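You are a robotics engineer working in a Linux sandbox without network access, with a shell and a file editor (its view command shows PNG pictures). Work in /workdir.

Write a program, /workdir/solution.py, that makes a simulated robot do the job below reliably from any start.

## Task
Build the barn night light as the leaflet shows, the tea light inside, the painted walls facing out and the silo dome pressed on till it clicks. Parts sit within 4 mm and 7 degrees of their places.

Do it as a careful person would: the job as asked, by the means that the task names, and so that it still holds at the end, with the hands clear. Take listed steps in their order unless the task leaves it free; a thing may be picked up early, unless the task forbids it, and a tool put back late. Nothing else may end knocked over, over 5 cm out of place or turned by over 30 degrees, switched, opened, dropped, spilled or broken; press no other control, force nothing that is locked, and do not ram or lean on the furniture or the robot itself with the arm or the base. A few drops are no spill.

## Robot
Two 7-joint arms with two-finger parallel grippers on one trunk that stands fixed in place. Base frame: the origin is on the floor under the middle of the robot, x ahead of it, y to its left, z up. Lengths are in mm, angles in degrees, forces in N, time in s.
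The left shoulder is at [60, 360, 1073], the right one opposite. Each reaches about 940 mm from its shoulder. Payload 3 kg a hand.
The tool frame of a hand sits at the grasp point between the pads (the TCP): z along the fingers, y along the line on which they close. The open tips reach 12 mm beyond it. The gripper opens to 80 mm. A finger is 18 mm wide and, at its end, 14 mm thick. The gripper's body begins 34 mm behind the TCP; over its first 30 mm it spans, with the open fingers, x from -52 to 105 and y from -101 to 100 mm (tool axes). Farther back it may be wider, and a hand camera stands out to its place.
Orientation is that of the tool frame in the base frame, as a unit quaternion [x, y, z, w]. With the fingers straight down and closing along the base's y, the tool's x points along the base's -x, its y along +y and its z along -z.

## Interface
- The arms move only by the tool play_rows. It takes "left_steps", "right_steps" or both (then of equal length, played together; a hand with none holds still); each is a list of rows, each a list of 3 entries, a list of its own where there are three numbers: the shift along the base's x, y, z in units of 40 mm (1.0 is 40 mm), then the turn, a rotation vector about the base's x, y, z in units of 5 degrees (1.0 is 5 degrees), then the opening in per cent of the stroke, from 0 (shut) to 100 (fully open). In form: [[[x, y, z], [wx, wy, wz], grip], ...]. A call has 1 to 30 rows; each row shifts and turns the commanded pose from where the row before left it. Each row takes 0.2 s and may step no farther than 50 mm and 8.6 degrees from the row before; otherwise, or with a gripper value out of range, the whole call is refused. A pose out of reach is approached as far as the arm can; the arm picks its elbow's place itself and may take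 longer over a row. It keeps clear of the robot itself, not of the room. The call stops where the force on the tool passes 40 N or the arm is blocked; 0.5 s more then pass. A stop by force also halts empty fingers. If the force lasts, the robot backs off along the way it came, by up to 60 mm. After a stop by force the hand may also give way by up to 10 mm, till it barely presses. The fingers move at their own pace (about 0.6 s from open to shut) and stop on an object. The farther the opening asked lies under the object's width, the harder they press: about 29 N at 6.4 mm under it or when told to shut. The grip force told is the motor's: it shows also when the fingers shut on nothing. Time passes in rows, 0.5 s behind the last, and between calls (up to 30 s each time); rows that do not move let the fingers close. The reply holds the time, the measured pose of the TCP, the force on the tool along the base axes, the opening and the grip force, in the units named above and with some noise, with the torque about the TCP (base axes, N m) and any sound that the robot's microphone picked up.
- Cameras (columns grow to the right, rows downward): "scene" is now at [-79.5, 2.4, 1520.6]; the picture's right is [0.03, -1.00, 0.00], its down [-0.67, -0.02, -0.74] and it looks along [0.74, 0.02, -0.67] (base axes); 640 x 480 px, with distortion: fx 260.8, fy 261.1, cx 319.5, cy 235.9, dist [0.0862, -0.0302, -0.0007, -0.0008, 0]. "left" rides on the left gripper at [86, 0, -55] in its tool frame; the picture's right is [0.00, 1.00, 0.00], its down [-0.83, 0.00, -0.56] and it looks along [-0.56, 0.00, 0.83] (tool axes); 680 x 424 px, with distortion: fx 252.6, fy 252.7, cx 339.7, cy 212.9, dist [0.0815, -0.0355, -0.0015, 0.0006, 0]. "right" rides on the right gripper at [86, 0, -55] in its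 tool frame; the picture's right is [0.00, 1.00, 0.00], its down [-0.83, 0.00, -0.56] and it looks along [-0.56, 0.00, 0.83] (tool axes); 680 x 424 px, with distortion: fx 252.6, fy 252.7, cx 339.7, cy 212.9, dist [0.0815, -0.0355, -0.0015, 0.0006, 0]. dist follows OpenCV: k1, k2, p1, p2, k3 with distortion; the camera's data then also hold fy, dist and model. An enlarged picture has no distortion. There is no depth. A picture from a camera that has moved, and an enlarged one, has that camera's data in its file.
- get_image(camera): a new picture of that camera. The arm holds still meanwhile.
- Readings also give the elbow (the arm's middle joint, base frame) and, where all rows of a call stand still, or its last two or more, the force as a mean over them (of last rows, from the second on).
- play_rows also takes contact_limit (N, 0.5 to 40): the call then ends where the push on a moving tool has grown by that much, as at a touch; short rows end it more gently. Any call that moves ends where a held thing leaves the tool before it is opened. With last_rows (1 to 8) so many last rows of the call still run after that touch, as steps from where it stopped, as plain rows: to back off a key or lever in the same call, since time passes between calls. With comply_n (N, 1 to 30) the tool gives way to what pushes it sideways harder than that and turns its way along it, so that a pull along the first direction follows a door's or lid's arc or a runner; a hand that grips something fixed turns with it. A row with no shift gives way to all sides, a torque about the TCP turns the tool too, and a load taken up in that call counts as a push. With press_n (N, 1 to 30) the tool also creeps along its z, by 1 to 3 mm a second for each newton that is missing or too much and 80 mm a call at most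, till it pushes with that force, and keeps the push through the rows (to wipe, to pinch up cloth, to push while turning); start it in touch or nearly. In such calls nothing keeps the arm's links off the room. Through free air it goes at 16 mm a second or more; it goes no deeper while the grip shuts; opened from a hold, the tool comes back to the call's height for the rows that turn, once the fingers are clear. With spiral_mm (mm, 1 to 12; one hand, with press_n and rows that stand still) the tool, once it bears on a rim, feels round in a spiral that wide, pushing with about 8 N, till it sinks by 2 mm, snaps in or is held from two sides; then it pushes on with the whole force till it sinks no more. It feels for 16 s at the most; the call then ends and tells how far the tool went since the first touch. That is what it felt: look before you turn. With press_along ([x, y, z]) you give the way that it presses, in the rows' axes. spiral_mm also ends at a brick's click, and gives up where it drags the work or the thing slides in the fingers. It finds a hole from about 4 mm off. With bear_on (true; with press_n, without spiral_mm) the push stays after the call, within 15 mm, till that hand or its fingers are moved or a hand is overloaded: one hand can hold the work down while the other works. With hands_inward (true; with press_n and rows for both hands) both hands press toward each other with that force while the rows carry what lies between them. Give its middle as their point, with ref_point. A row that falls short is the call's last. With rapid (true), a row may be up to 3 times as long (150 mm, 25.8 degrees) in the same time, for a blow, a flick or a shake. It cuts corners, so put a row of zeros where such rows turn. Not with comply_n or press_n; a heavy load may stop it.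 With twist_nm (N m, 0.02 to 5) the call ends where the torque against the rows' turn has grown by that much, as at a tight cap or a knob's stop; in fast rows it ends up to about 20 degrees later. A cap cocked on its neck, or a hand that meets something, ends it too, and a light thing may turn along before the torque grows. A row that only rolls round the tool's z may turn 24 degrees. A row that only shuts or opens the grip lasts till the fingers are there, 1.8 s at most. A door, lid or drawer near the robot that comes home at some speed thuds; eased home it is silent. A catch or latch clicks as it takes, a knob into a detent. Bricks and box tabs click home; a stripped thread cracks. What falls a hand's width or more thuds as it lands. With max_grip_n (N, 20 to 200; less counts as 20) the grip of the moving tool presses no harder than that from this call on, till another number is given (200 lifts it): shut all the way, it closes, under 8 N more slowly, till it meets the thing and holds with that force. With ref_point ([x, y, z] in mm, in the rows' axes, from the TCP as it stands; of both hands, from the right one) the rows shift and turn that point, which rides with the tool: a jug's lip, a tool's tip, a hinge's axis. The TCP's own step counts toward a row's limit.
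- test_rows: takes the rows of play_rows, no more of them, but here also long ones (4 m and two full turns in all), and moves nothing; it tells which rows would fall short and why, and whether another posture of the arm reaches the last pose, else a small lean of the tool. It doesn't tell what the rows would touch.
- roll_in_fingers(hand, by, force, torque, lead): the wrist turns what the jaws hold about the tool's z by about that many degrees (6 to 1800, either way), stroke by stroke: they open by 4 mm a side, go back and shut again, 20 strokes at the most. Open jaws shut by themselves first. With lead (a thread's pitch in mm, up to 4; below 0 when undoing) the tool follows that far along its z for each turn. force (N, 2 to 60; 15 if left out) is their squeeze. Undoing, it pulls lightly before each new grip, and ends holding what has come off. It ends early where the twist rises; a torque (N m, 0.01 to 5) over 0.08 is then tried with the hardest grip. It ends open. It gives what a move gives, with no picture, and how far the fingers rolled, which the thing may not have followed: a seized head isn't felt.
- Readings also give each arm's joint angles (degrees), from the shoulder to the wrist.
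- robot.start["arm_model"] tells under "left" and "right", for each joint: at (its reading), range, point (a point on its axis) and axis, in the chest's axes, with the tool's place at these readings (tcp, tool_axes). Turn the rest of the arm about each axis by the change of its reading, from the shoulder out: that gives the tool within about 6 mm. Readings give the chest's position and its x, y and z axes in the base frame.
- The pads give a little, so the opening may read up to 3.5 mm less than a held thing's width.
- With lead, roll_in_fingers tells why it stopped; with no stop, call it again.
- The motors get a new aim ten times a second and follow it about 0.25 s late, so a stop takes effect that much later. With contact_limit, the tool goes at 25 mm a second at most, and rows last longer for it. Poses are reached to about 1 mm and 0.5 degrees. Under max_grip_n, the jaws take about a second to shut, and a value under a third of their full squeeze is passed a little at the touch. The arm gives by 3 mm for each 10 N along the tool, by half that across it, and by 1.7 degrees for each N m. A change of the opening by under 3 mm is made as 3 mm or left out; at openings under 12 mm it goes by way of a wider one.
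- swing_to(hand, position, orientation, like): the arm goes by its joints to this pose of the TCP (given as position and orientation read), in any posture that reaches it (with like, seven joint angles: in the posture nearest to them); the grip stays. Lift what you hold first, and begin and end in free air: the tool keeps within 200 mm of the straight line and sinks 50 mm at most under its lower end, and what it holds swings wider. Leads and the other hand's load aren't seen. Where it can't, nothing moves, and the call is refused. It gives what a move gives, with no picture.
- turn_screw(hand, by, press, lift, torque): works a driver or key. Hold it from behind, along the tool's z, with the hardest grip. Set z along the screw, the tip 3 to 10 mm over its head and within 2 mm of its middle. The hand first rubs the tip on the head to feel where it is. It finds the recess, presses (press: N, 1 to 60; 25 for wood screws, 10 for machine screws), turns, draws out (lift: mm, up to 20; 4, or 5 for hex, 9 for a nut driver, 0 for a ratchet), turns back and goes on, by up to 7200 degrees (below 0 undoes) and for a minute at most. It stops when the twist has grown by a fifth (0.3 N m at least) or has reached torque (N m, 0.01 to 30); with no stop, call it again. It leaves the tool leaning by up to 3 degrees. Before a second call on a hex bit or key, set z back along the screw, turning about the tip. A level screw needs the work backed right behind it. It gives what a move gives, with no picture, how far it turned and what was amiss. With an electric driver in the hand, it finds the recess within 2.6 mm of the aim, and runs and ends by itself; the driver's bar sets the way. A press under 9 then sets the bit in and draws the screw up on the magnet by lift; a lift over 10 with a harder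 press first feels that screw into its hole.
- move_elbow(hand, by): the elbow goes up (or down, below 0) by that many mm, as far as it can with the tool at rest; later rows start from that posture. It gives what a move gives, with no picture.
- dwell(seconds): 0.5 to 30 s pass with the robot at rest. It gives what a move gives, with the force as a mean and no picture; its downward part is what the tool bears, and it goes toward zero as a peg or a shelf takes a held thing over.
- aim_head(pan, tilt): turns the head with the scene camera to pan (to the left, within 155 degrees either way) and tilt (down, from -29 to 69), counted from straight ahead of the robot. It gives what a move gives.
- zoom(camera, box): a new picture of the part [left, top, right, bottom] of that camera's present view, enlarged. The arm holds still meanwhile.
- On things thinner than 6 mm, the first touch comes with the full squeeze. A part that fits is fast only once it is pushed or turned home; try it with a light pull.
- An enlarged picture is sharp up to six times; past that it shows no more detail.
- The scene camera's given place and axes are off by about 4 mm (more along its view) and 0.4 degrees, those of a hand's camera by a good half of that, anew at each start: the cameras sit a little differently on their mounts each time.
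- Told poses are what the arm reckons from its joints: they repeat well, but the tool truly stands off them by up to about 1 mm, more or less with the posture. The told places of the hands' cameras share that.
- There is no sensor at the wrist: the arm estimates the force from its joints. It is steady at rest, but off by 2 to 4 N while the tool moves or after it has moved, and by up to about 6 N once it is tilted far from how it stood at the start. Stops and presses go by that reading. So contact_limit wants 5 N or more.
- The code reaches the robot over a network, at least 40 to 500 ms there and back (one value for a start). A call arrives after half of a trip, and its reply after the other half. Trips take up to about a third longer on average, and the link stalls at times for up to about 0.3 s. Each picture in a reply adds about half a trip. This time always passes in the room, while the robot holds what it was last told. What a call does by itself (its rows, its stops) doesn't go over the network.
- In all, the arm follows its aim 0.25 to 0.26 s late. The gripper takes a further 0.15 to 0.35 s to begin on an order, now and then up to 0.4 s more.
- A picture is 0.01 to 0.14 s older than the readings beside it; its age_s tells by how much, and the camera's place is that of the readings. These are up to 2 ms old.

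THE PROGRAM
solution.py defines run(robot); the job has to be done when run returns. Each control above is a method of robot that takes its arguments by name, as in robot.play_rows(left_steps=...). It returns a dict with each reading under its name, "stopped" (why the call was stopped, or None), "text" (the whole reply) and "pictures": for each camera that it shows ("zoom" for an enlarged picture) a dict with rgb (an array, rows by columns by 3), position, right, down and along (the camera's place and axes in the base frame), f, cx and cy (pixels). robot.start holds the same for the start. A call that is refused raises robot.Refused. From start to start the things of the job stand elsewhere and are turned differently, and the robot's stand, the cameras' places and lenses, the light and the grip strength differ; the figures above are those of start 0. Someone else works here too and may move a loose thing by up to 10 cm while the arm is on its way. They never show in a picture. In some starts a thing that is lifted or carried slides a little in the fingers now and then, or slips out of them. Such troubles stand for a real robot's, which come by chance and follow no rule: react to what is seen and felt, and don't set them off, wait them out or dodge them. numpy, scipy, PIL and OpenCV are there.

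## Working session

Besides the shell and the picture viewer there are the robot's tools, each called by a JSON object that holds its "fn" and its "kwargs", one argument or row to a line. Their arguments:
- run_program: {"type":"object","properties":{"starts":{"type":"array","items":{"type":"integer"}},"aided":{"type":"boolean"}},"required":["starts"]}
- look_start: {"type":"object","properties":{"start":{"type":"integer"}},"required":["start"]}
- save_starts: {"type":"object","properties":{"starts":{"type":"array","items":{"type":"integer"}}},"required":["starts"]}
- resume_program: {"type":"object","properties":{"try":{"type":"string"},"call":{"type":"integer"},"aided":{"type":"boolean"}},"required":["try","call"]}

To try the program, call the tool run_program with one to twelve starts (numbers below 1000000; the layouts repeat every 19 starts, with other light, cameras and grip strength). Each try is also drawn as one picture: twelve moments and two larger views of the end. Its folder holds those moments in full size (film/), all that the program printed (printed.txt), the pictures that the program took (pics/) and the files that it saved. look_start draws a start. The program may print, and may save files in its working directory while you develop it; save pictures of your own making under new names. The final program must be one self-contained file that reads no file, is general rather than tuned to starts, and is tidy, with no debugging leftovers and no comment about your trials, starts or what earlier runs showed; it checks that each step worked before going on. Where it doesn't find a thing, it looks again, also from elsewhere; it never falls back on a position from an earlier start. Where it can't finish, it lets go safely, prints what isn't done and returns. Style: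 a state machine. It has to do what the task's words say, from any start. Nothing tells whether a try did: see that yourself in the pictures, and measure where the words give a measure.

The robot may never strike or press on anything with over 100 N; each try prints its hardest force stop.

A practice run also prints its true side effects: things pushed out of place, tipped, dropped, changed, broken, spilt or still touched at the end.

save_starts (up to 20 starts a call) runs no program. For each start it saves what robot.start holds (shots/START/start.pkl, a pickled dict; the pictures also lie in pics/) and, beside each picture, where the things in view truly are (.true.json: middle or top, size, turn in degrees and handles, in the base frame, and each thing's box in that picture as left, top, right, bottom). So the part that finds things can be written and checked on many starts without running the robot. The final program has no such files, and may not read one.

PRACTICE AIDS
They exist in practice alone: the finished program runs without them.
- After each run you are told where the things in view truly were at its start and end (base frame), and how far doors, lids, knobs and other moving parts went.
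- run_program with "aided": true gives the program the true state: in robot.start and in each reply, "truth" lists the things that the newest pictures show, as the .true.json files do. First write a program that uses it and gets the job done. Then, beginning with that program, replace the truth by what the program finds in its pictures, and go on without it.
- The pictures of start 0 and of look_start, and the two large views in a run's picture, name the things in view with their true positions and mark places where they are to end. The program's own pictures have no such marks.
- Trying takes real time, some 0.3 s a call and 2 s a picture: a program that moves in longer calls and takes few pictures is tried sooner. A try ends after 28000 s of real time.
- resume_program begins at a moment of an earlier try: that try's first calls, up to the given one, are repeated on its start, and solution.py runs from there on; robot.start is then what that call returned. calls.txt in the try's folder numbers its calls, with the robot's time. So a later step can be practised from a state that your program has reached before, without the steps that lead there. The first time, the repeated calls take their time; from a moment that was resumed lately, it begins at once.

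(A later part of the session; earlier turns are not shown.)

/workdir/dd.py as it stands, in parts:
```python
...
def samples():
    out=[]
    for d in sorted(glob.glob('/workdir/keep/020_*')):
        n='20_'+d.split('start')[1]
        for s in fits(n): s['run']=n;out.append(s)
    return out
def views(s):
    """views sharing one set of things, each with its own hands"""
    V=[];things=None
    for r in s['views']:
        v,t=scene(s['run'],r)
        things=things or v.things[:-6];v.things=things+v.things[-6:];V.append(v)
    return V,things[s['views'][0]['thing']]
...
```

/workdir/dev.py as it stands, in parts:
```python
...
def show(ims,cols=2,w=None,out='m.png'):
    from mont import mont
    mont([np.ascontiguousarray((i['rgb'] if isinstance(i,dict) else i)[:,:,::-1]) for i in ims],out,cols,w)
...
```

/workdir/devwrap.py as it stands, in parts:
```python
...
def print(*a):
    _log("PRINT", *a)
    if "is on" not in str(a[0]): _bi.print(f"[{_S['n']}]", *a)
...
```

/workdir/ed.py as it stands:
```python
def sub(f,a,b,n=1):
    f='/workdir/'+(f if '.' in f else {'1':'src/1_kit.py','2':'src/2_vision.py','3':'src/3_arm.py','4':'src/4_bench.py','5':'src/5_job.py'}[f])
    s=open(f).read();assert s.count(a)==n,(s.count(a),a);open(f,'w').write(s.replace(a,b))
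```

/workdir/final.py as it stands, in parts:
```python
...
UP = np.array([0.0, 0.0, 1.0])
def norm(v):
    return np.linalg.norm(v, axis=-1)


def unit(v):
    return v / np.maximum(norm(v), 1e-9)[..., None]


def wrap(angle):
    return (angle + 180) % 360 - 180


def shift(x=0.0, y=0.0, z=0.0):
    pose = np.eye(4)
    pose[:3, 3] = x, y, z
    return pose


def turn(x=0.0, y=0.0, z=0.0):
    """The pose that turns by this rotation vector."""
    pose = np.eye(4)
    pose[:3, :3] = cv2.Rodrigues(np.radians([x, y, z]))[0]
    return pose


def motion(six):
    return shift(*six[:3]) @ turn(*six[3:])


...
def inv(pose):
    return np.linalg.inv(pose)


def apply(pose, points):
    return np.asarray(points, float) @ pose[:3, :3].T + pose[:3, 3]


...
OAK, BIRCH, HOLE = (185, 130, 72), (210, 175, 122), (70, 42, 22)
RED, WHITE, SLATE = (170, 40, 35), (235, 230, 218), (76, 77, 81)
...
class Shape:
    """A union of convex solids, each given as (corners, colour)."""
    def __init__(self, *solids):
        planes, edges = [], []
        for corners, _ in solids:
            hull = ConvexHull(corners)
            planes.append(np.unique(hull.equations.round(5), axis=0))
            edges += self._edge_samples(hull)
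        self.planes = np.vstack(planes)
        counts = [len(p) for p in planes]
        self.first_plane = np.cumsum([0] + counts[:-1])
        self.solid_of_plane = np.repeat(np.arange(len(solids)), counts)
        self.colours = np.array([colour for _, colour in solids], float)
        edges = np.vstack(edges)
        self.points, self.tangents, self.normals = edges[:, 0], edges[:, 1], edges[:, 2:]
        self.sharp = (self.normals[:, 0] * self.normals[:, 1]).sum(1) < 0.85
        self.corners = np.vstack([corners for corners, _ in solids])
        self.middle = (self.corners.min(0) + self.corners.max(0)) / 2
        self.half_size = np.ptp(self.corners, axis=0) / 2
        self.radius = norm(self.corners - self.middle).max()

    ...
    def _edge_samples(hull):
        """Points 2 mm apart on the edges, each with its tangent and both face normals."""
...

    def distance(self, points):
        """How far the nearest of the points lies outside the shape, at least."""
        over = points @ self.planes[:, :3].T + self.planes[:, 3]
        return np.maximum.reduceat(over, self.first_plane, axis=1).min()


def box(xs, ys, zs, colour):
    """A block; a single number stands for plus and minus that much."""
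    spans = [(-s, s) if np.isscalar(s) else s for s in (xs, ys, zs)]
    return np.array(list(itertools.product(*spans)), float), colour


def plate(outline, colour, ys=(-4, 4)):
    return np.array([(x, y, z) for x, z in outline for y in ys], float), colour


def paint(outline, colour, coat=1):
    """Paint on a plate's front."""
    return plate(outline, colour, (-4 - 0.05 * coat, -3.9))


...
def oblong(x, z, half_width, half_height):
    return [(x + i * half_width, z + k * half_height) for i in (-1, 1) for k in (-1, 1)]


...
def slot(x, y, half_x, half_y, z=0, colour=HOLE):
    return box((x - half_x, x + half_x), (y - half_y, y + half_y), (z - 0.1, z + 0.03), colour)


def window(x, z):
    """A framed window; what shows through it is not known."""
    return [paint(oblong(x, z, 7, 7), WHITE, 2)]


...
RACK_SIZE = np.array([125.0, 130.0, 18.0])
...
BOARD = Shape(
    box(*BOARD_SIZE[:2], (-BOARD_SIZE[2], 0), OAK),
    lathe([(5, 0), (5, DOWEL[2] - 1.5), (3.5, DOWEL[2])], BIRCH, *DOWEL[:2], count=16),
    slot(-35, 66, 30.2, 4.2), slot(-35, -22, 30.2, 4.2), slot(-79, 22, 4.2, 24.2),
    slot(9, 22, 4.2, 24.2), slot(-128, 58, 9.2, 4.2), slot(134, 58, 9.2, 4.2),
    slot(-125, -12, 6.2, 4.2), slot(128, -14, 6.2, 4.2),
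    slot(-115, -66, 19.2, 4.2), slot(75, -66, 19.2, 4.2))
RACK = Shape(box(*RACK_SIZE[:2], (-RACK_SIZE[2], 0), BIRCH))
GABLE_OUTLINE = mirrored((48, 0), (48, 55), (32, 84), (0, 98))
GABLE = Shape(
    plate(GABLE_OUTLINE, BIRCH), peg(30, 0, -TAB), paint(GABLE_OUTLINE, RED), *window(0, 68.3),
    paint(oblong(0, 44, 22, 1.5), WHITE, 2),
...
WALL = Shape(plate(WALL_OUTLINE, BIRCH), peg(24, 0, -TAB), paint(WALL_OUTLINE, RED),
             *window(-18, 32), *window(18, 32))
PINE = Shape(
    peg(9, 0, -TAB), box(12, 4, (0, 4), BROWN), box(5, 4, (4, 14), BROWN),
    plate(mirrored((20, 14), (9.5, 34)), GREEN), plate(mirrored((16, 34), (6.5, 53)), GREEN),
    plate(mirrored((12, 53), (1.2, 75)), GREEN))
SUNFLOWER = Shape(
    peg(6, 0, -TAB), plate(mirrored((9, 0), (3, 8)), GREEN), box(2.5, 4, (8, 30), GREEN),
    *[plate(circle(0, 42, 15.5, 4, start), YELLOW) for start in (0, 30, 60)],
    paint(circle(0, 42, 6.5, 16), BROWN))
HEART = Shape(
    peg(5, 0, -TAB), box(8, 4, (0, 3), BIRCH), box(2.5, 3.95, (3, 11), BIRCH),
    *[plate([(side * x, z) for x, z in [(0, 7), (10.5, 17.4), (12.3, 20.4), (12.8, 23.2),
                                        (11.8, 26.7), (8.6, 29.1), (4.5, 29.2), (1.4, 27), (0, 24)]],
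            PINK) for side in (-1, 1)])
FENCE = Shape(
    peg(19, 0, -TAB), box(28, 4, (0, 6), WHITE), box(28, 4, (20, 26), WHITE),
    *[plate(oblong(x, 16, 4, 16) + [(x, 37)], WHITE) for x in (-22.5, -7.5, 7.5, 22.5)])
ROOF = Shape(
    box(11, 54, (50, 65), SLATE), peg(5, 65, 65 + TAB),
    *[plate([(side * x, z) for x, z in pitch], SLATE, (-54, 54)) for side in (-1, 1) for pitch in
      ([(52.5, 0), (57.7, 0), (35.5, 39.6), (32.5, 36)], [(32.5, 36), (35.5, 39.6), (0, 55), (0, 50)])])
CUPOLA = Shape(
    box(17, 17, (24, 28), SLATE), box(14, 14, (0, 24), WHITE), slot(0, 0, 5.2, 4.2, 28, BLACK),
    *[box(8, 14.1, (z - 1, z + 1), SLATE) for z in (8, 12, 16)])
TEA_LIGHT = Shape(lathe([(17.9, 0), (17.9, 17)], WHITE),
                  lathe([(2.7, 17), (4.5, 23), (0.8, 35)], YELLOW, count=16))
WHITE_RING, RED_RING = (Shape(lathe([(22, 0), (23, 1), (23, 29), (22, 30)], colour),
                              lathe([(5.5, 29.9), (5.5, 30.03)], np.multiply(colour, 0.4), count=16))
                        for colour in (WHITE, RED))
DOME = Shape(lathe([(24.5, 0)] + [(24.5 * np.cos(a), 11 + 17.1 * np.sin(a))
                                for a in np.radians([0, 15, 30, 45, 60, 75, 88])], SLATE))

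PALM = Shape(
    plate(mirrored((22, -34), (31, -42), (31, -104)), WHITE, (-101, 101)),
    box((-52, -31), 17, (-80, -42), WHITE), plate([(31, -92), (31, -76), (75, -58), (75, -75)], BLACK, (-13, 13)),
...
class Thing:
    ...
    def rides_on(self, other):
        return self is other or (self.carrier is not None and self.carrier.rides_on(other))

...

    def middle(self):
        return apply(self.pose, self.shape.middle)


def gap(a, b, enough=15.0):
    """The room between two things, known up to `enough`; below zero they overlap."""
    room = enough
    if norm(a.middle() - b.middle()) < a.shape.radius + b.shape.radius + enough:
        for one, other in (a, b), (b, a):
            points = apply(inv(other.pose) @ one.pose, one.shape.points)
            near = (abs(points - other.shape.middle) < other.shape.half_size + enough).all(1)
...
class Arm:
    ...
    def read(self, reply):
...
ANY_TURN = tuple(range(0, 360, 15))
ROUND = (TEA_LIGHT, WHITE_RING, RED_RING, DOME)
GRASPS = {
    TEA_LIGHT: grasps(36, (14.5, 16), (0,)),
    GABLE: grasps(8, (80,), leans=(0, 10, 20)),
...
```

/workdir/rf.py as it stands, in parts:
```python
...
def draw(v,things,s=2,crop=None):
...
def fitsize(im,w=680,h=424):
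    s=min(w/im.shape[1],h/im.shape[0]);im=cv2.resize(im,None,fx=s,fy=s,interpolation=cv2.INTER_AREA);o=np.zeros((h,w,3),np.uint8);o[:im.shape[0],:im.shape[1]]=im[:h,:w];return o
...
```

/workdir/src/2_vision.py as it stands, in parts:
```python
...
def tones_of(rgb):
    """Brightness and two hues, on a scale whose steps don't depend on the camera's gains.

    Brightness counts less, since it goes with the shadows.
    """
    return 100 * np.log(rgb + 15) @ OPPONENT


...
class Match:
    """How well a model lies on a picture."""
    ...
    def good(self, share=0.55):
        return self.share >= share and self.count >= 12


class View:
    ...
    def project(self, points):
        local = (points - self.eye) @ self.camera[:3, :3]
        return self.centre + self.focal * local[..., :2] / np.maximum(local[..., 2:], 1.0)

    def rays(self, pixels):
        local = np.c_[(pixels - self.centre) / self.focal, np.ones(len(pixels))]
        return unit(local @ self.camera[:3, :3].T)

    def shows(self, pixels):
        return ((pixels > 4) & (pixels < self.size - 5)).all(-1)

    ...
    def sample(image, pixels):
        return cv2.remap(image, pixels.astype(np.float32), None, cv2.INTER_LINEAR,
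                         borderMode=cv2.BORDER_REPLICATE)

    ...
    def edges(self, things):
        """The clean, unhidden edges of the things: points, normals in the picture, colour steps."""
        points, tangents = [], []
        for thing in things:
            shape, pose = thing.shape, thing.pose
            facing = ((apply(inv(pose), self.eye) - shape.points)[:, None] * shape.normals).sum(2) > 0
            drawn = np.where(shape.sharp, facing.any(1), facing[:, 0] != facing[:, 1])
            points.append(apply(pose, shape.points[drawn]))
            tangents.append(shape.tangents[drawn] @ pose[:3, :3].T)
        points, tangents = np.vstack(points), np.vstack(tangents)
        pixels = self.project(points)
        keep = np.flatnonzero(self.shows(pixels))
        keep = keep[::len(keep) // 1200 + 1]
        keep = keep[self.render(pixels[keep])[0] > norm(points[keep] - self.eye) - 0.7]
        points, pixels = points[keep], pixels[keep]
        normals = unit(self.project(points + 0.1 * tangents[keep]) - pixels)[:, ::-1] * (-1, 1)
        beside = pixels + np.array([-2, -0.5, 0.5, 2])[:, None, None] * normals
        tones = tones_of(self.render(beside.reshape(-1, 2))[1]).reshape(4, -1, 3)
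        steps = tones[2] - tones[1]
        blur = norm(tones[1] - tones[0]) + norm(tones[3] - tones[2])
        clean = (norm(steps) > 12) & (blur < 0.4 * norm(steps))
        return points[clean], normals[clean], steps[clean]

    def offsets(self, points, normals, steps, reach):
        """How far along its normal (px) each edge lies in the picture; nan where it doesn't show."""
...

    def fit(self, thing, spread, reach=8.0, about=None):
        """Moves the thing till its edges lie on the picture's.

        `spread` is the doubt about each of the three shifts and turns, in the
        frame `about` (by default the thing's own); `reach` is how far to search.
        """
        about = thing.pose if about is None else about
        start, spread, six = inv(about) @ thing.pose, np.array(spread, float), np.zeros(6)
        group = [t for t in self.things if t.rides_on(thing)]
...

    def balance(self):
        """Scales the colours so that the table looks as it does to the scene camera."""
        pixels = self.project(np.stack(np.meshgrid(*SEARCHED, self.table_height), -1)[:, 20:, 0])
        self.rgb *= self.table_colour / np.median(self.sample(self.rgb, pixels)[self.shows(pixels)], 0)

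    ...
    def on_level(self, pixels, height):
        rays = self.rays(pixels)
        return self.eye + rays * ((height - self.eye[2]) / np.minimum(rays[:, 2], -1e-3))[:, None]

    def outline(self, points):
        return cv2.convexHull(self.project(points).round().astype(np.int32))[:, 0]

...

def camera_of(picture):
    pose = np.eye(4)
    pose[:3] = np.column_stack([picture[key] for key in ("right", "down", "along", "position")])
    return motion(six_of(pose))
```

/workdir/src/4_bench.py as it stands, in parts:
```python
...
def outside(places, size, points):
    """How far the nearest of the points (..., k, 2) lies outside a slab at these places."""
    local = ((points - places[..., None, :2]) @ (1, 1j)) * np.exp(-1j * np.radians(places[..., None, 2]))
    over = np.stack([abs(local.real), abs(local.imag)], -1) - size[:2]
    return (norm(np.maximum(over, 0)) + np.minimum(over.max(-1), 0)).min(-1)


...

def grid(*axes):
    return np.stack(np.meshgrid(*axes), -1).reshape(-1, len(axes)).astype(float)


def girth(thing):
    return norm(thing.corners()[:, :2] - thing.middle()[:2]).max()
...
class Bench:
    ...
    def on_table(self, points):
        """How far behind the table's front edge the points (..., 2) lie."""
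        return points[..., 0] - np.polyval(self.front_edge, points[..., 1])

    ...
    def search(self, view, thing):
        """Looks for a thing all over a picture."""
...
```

View /workdir/m1.png

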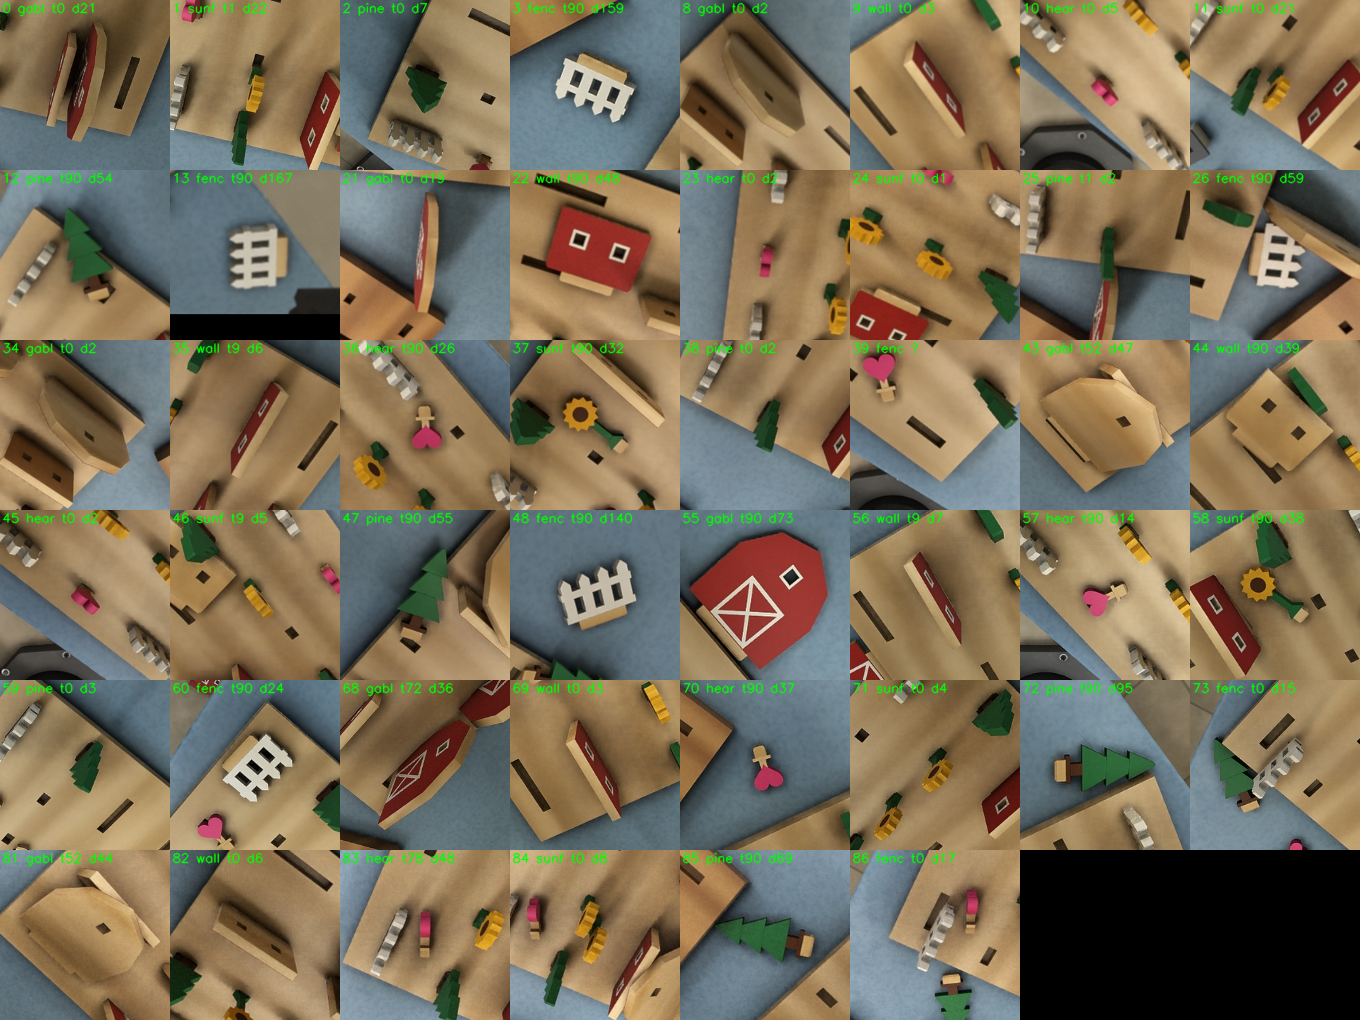

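View /workdir/m2.png

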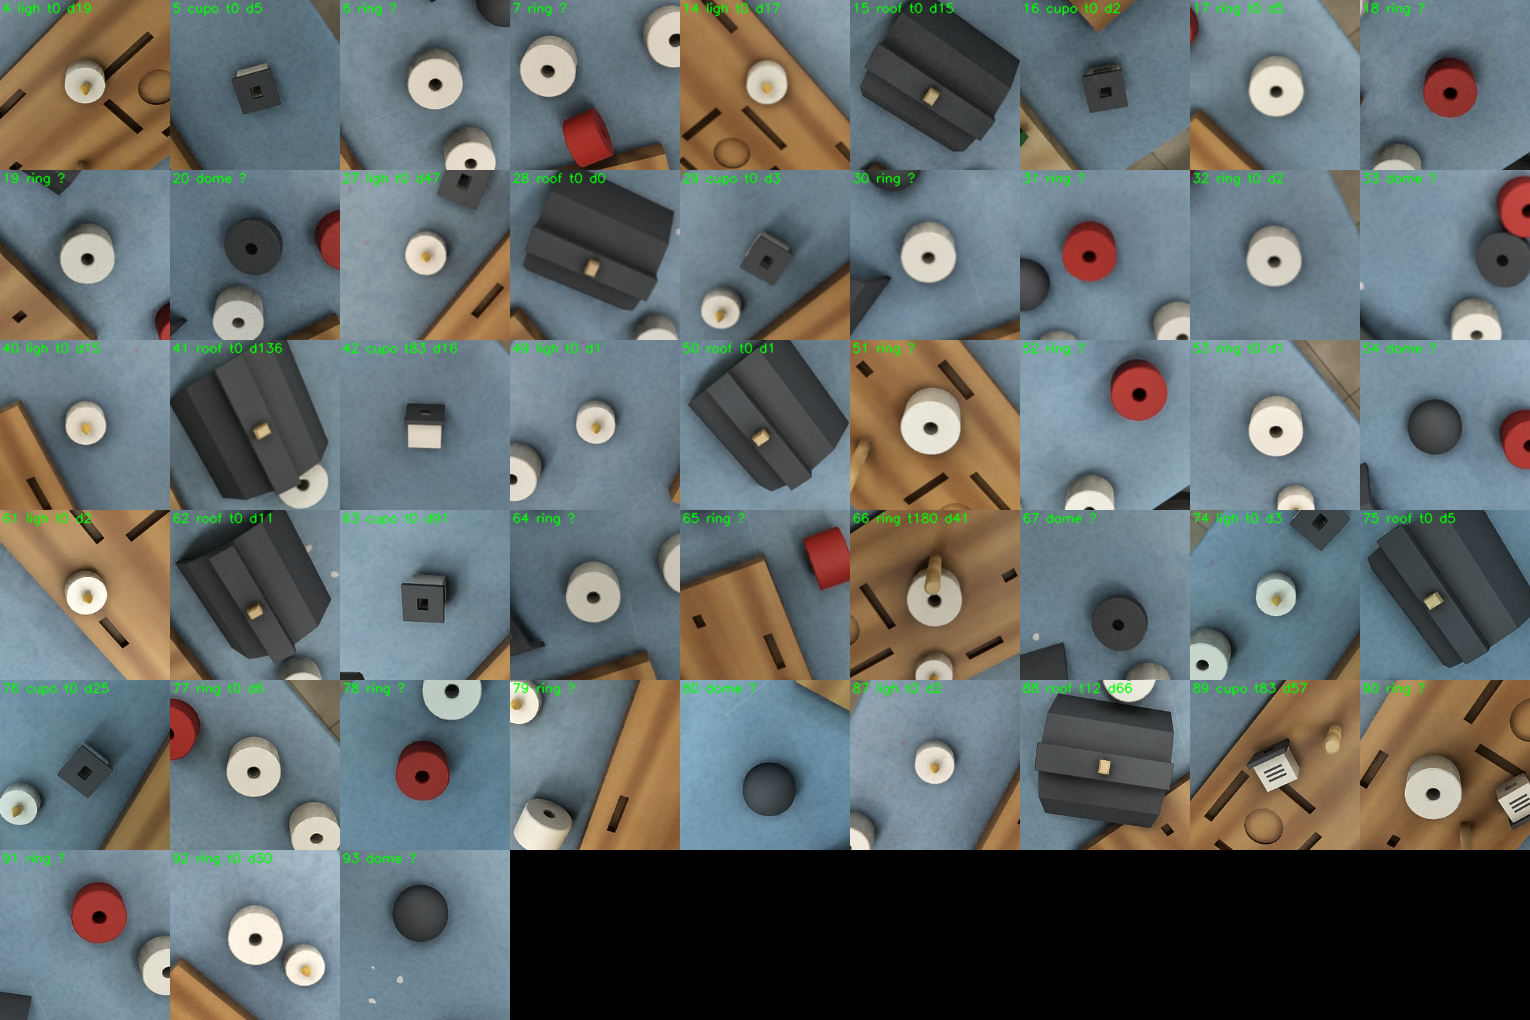

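```bash
cd /workdir
python - <<'E'
from ed import sub
s=open('/workdir/src/2_vision.py').read()
a=s.index('    def fit(self');b=s.index('    def balance(self')
s=s[:a]+'''    def gauge(self, things, reach, nudges):
        """One row for each edge point of the things.

        It holds the normal (2), the offset, the pixels to a mm, the lens's
        possible error, and how far each of the small motions would move it.
        """
        points, normals, steps = self.edges(things)
        if len(points) < 4:
            return np.zeros((0, 5 + len(nudges)))
        pixels = self.project(points)
        return np.column_stack([
            normals, self.offsets(points, normals, steps, reach), self.focal / norm(points - self.eye),
            0.005 * self.focal * (norm(pixels - self.centre) / self.focal) ** 3,
            *[((self.project(apply(nudge, points)) - pixels) * normals).sum(1) for nudge in nudges]])

    def strange_edges(self):
        """For each of eight directions, a map of the picture's edges that no known thing accounts for."""
        tones = tones_of(cv2.GaussianBlur(self.rgb, (0, 0), 1.0))
        down, right = np.gradient(tones, axis=(0, 1))
        steepest = np.sqrt((down ** 2 + right ** 2).sum(2)) + 1e-6
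        known = np.zeros(steepest.shape, np.uint8)
        for thing in self.things:
            if thing.known and thing.shape in (BOARD, RACK):
                pixels = self.project(apply(thing.pose, thing.shape.points))
                known[tuple(pixels[self.shows(pixels)].round().astype(int).T[::-1])] = 1
            elif thing.known and thing.shape is not PALM and (thing.middle() - self.eye) @ self.camera[:3, 2] > 60:
                cv2.fillConvexPoly(known, self.outline(thing.corners()), 1)
        strength = np.clip(steepest - 0.7, 0, 1) * (1 - cv2.dilate(known, np.ones((7, 7))))
        return np.array([strength * (norm(np.cos(a) * right + np.sin(a) * down) / steepest) ** 8
                         for a in np.arange(8) * np.pi / 8], np.float32)

    def votes(self, maps, thing, shifts):
        """How well the thing's edges lie along those in the maps, for each of these shifts of it."""
        points, tangents = thing.edges_from(self.eye)
        some = np.linspace(0, len(points) - 1, 70).astype(int)
        pixels = self.project(points[some])
        along = self.project(points[some] + tangents[some]) - pixels
        way = np.round(np.arctan2(along[:, 0], -along[:, 1]) * 8 / np.pi).astype(int) % 8
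        moved = self.project(thing.middle() + shifts) - self.project(thing.middle())
        column, row = np.clip((pixels + moved[:, None] + 0.5).astype(int), 0, self.size - 1).T
        return norm(along) @ maps[way[:, None], row, column] / norm(along).sum()

'''+s[b:]
s=s.replace('''        points, tangents = [], []
        for thing in things:
            shape, pose = thing.shape, thing.pose
            facing = ((apply(inv(pose), self.eye) - shape.points)[:, None] * shape.normals).sum(2) > 0
            drawn = np.where(shape.sharp, facing.any(1), facing[:, 0] != facing[:, 1])
            points.append(apply(pose, shape.points[drawn]))
            tangents.append(shape.tangents[drawn] @ pose[:3, :3].T)
        points, tangents = np.vstack(points), np.vstack(tangents)
''','''        points, tangents = np.hstack([thing.edges_from(self.eye) for thing in things])
''')
s=s.replace('''def camera_of(picture):''','''def fit(views, thing, spread, reach, about=None):
    """Moves the thing till its edges lie on those in the pictures.

    `spread` is the doubt about each of the three shifts and turns, in the
    frame `about` (by default the thing's own); `reach` is how far to search.
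    """
    about = thing.pose if about is None else about
    start, spread, six = inv(about) @ thing.pose, np.array(spread, float), np.zeros(6)
    group = [t for t in views[0].things if t.rides_on(thing)]
    reaches = [reach * 0.6 ** k for k in range(8) if reach * 0.6 ** k > 1.3]
    for reach in reaches[:1] + reaches + [1.0]:
        nudges = [about @ motion(six + 0.01 * d) @ inv(about @ motion(six)) for d in np.diag(spread)]
        rows = np.vstack([view.gauge(group, reach, nudges) for view in views])
        found = rows[np.isfinite(rows[:, 2])]
        if len(found) < 8:
            return Match(0.0, len(rows))
        (offsets, scale, lens_error), slopes = found[:, 2:5].T, found[:, 5:] / 0.01
        drift, change = six / np.maximum(spread, 1e-9), np.zeros(6)
        for width in (1.0, 0.6, 0.4, 0.25, 0.2):
            noise = np.maximum(width * reach * scale, 0.45 + lens_error / 2)
            weight = 0.15 / (noise ** 2 + (offsets - slopes @ change) ** 2) * min(reach, 3) ** 2
            change = np.linalg.solve((slopes.T * weight) @ slopes + np.eye(6), (slopes.T * weight) @ offsets - drift)
        six += change * spread
        thing.pose = about @ motion(six) @ start
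    leeway = np.maximum((0.5 if len(views) == 1 else 0.9) * scale, 0.9) + lens_error
    close, normals = found[abs(offsets - slopes @ change) < leeway, :2], rows[:, :2]
    shares = np.linalg.eigvals(np.linalg.solve(normals.T @ normals + np.eye(2), close.T @ close))
    return Match(len(close) / len(rows), len(rows), shares.real.min())


def refine(views, thing, spread, reach, share=0.4):
    """Fits the thing if it shows, and tells whether it does."""
    before = thing.local
    found = fit(views, thing, spread, reach).good(share)
    thing.local = thing.local if found else before
    return found


def tumbles(views, thing, site, on_table):
    """Poses near the site in which a thing that has fallen would account for strange edges."""
    maps = [view.strange_edges() for view in views]
    places = site + np.stack(np.meshgrid(*[np.arange(-180, 181, 2.0)] * 2, 0), -1)[:, :, 0]
    strange, seen = np.zeros((2, *places.shape[:2]))
    for view, edges in zip(views, maps):
        pixels = view.project(places)
        shown = view.shows(pixels) & (on_table(view.on_level(pixels, view.table_height)) > 4)
        strange += shown * view.sample(cv2.blur(edges.max(0), (3, 3)), pixels)
        seen += shown
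    strange = cv2.GaussianBlur(strange / (seen + 0.5), (0, 0), thing.shape.radius / 4)
    seeds = sorted(np.argwhere((strange == maximum_filter(strange, 15)) & (strange > 0.01)), key=lambda s: -strange[tuple(s)])
    stride = 1.5 + thing.shape.radius / 25
    shifts = stride * grid(range(-7, 8), range(-7, 8), [0])
    blur = round(stride * views[0].focal / norm(views[0].eye - site)) | 1
    maps = [np.array([cv2.blur(cv2.dilate(m, np.ones((blur, blur))), (blur, blur)) for m in edges]) for edges in maps]
    found = []
    for seed, stance in itertools.product([site] + [places[tuple(s)] for s in seeds[:4]], stances(thing.shape)):
        trials = []
        slabs = [t.shape.distance(apply(inv(t.pose), seed[None]) * (1, 1, 0) - UP * 9) for t in views[0].things[:2]]
        for level, yaw in itertools.product([0] * int(min(slabs) > -8) + [19] * int(min(slabs) < 25), range(0, 360, 12)):
            thing.local = shift(*seed[:2], views[0].table_height + level) @ turn(z=yaw) @ stance
            votes = sum(view.votes(edges, thing, shifts) for view, edges in zip(views, maps))
            trials.append((votes.max(), yaw, shift(*shifts[votes.argmax()]) @ thing.local))
        trials.sort(key=lambda trial: -trial[0])
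        found += trials[:1] + [trial for trial in trials if abs(wrap(trial[1] - trials[0][1])) > 50][:1]
    thing.local = None
    return [pose for _, _, pose in sorted(found, key=lambda trial: -trial[0])]


def stances(shape):
    """The ways in which a shape may come to rest, each with its middle over the origin."""
    if shape in ROUND:
        tips = [turn(x=angle) for angle in (0, 30, 90, 180)]
    elif shape in (CUPOLA, ROOF):
        tips = [turn(), turn(x=85), turn(y=85), turn(x=180), turn(y=130)]
    else:
        tips = [turn(x=angle) for angle in (0, 30, -30, 52, -52, 74, -74, 90, -90)] + [turn(y=76), turn(y=-76)]
    tips = [tip @ shift(*-shape.middle) for tip in tips]
    return [shift(z=-apply(tip, shape.corners)[:, 2].min()) @ tip for tip in tips]


def camera_of(picture):''')
s=s.replace('''        local = np.c_[(pixels - self.centre) / self.focal, np.ones(len(pixels))]
''','''        local = np.concatenate([(pixels - self.centre) / self.focal, np.ones_like(pixels[..., :1])], -1)
''').replace('''np.minimum(rays[:, 2], -1e-3))[:, None]''','''np.minimum(rays[..., 2:], -1e-3))''')
open('/workdir/src/2_vision.py','w').write(s)
sub('1','''    def middle(self):
        return apply(self.pose, self.shape.middle)
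''','''    def middle(self):
        return apply(self.pose, self.shape.middle)

    def edges_from(self, eye):
        """The points and tangents of the edges that are turned toward the eye."""
        shape, pose = self.shape, self.pose
        facing = ((apply(inv(pose), eye) - shape.points)[:, None] * shape.normals).sum(2) > 0
        drawn = np.where(shape.sharp, facing.any(1), facing[:, 0] != facing[:, 1])
        return apply(pose, shape.points[drawn]), shape.tangents[drawn] @ pose[:3, :3].T
''')
sub('4','''def grid(*axes):
    return np.stack(np.meshgrid(*axes), -1).reshape(-1, len(axes)).astype(float)


''','')
sub('1','''def shift(x=0.0''','''def grid(*axes):
    return np.stack(np.meshgrid(*axes), -1).reshape(-1, len(axes)).astype(float)


def shift(x=0.0''')
sub('3','''ROUND = (TEA_LIGHT, WHITE_RING, RED_RING, DOME)
''','')
sub('1','''
PALM = Shape(''','''ROUND = (TEA_LIGHT, WHITE_RING, RED_RING, DOME)

PALM = Shape(''')
sub('1','''        edges = np.vstack(edges)
''','''        edges = np.vstack(edges)
        inward = [unit(edges[:, 5 - k] - edges[:, k] * (edges[:, 2] * edges[:, 3]).sum(1)[:, None]) for k in (2, 3)]
        beyond = [edges[:, 0] + 0.3 * way - 0.02 * edges[:, k] for way, k in zip(inward, (2, 3))]
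        own = self.colours[owners]
        seam = [((self.outside(points) < 0) & (own[:, None] == self.colours).all(2)).any(1) for points in beyond]
        edges = edges[~(seam[0] | seam[1])]
''')
sub('1','''        planes, edges = [], []
        for corners, _ in solids:''','''        planes, edges, owners = [], [], []
        for corners, _ in solids:''')
sub('1','''            edges += self._edge_samples(hull)
''','''            edges.append(np.vstack(self._edge_samples(hull)))
            owners += [len(planes) - 1] * len(edges[-1])
''')
sub('1','''    def distance(self, points):
        """How far the nearest of the points lies outside the shape, at least."""
        over = points @ self.planes[:, :3].T + self.planes[:, 3]
        return np.maximum.reduceat(over, self.first_plane, axis=1).min()
''','''    def outside(self, points):
        """How far each of the points lies outside each solid, at least."""
        return np.maximum.reduceat(points @ self.planes[:, :3].T + self.planes[:, 3], self.first_plane, axis=1)

    def distance(self, points):
        return self.outside(points).min()
''')
sub('1','''    """A framed window; what shows through it is not known."""
    return [paint(oblong(x, z, 7, 7), WHITE, 2)]''','''    return [paint(oblong(x, z, 7, 7), WHITE, 2), plate(oblong(x, z, 4.5, 4.5), HOLE, (-4.15, 4.05))]''')
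sub('1','''RACK = Shape(box(*RACK_SIZE[:2], (-RACK_SIZE[2], 0), BIRCH))''','''RACK = Shape(
    box(*RACK_SIZE[:2], (-RACK_SIZE[2], 0), BIRCH), slot(0, -100, 5.2, 4.2),
    *[slot(side * x, y, half, 4.2) for side in (-1, 1) for x, y, half in
      [(64, 105.5, 30.2), (64, 35, 24.2), (100, -35, 9.2), (32, -35, 6.2), (82, -100, 19.2)]])''')
import re
for f in('/workdir/src/4_bench.py','/workdir/src/5_job.py'):
    s=open(f).read();s=re.sub(r'((?:self\.over)?view)\.(fit|refine)\(',r'\2([\1], ',s);open(f,'w').write(s)
for f in('rf.py','ev.py','t12.py'):
    s=open('/workdir/'+f).read();s=s.replace('v.fit(','fit([v],');open('/workdir/'+f,'w').write(s)
E
./build.sh; grep -n "fit(\|refine(" src/[45]*.py | cut -c1-150; cat > t14.py <<'E'
from dd import *
S=samples();ims=[]
for i in map(int,sys.argv[1:]):
    V,part=views(S[i]);v=V[0]
    ims+=[fitsize(draw(v,[t for t in v.things[:-6] if t.known],2)),fitsize(np.repeat((v.strange_edges().max(0)*255).astype(np.uint8)[...,None],3,2))]
show(ims,2)
print({k:len(getattr(rf,k).points) for k in 'GABLE WALL PINE SUNFLOWER HEART FENCE ROOF CUPOLA DOME'.split()})
E
OMP_NUM_THREADS=1 python t14.py 44 43
```

```text
1588 final.py
src/4_bench.py:204:        match = fit([view], thing, spread, reach, shift(*thing.middle()))
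src/4_bench.py:208:            other = fit([view], thing, spread, 2, shift(*thing.middle()))
src/4_bench.py:226:            match = fit([view], thing, (10, 10, 0, 0, 0, 15 * (len(yaws) > 1)), 12)
src/4_bench.py:240:            if any(refine([view], self.board, (reach / 2, reach / 2, 4, 0.7, 0.7, 3), reach, 0.6) for reach in (16, 36)):
src/4_bench.py:261:        if not any(refine([self.overview], self.board, (reach, reach, 10, 0, 0, 2), reach, 0.6) for reach in (14, 36)):
src/5_job.py:176:            if fit([view], part, (0.4, 0.4, 3, 2, 2, 0 if part.shape in ROUND else 1), 6).good(0.45):
src/5_job.py:290:            found = refine([view], base, (1, 1, 0.5, 0.5, 0.5, 1), 3)
src/5_job.py:309:            match = fit([view], part, (0.4, 0.5, 1.2 if slide else 0.4, 0.2, 0.4, 0.2), 2.2 if slide else 3, upright)
{'GABLE': 1215, 'WALL': 850, 'PINE': 428, 'SUNFLOWER': 374, 'HEART': 270, 'FENCE': 624, 'ROOF': 976, 'CUPOLA': 620, 'DOME': 928}
```

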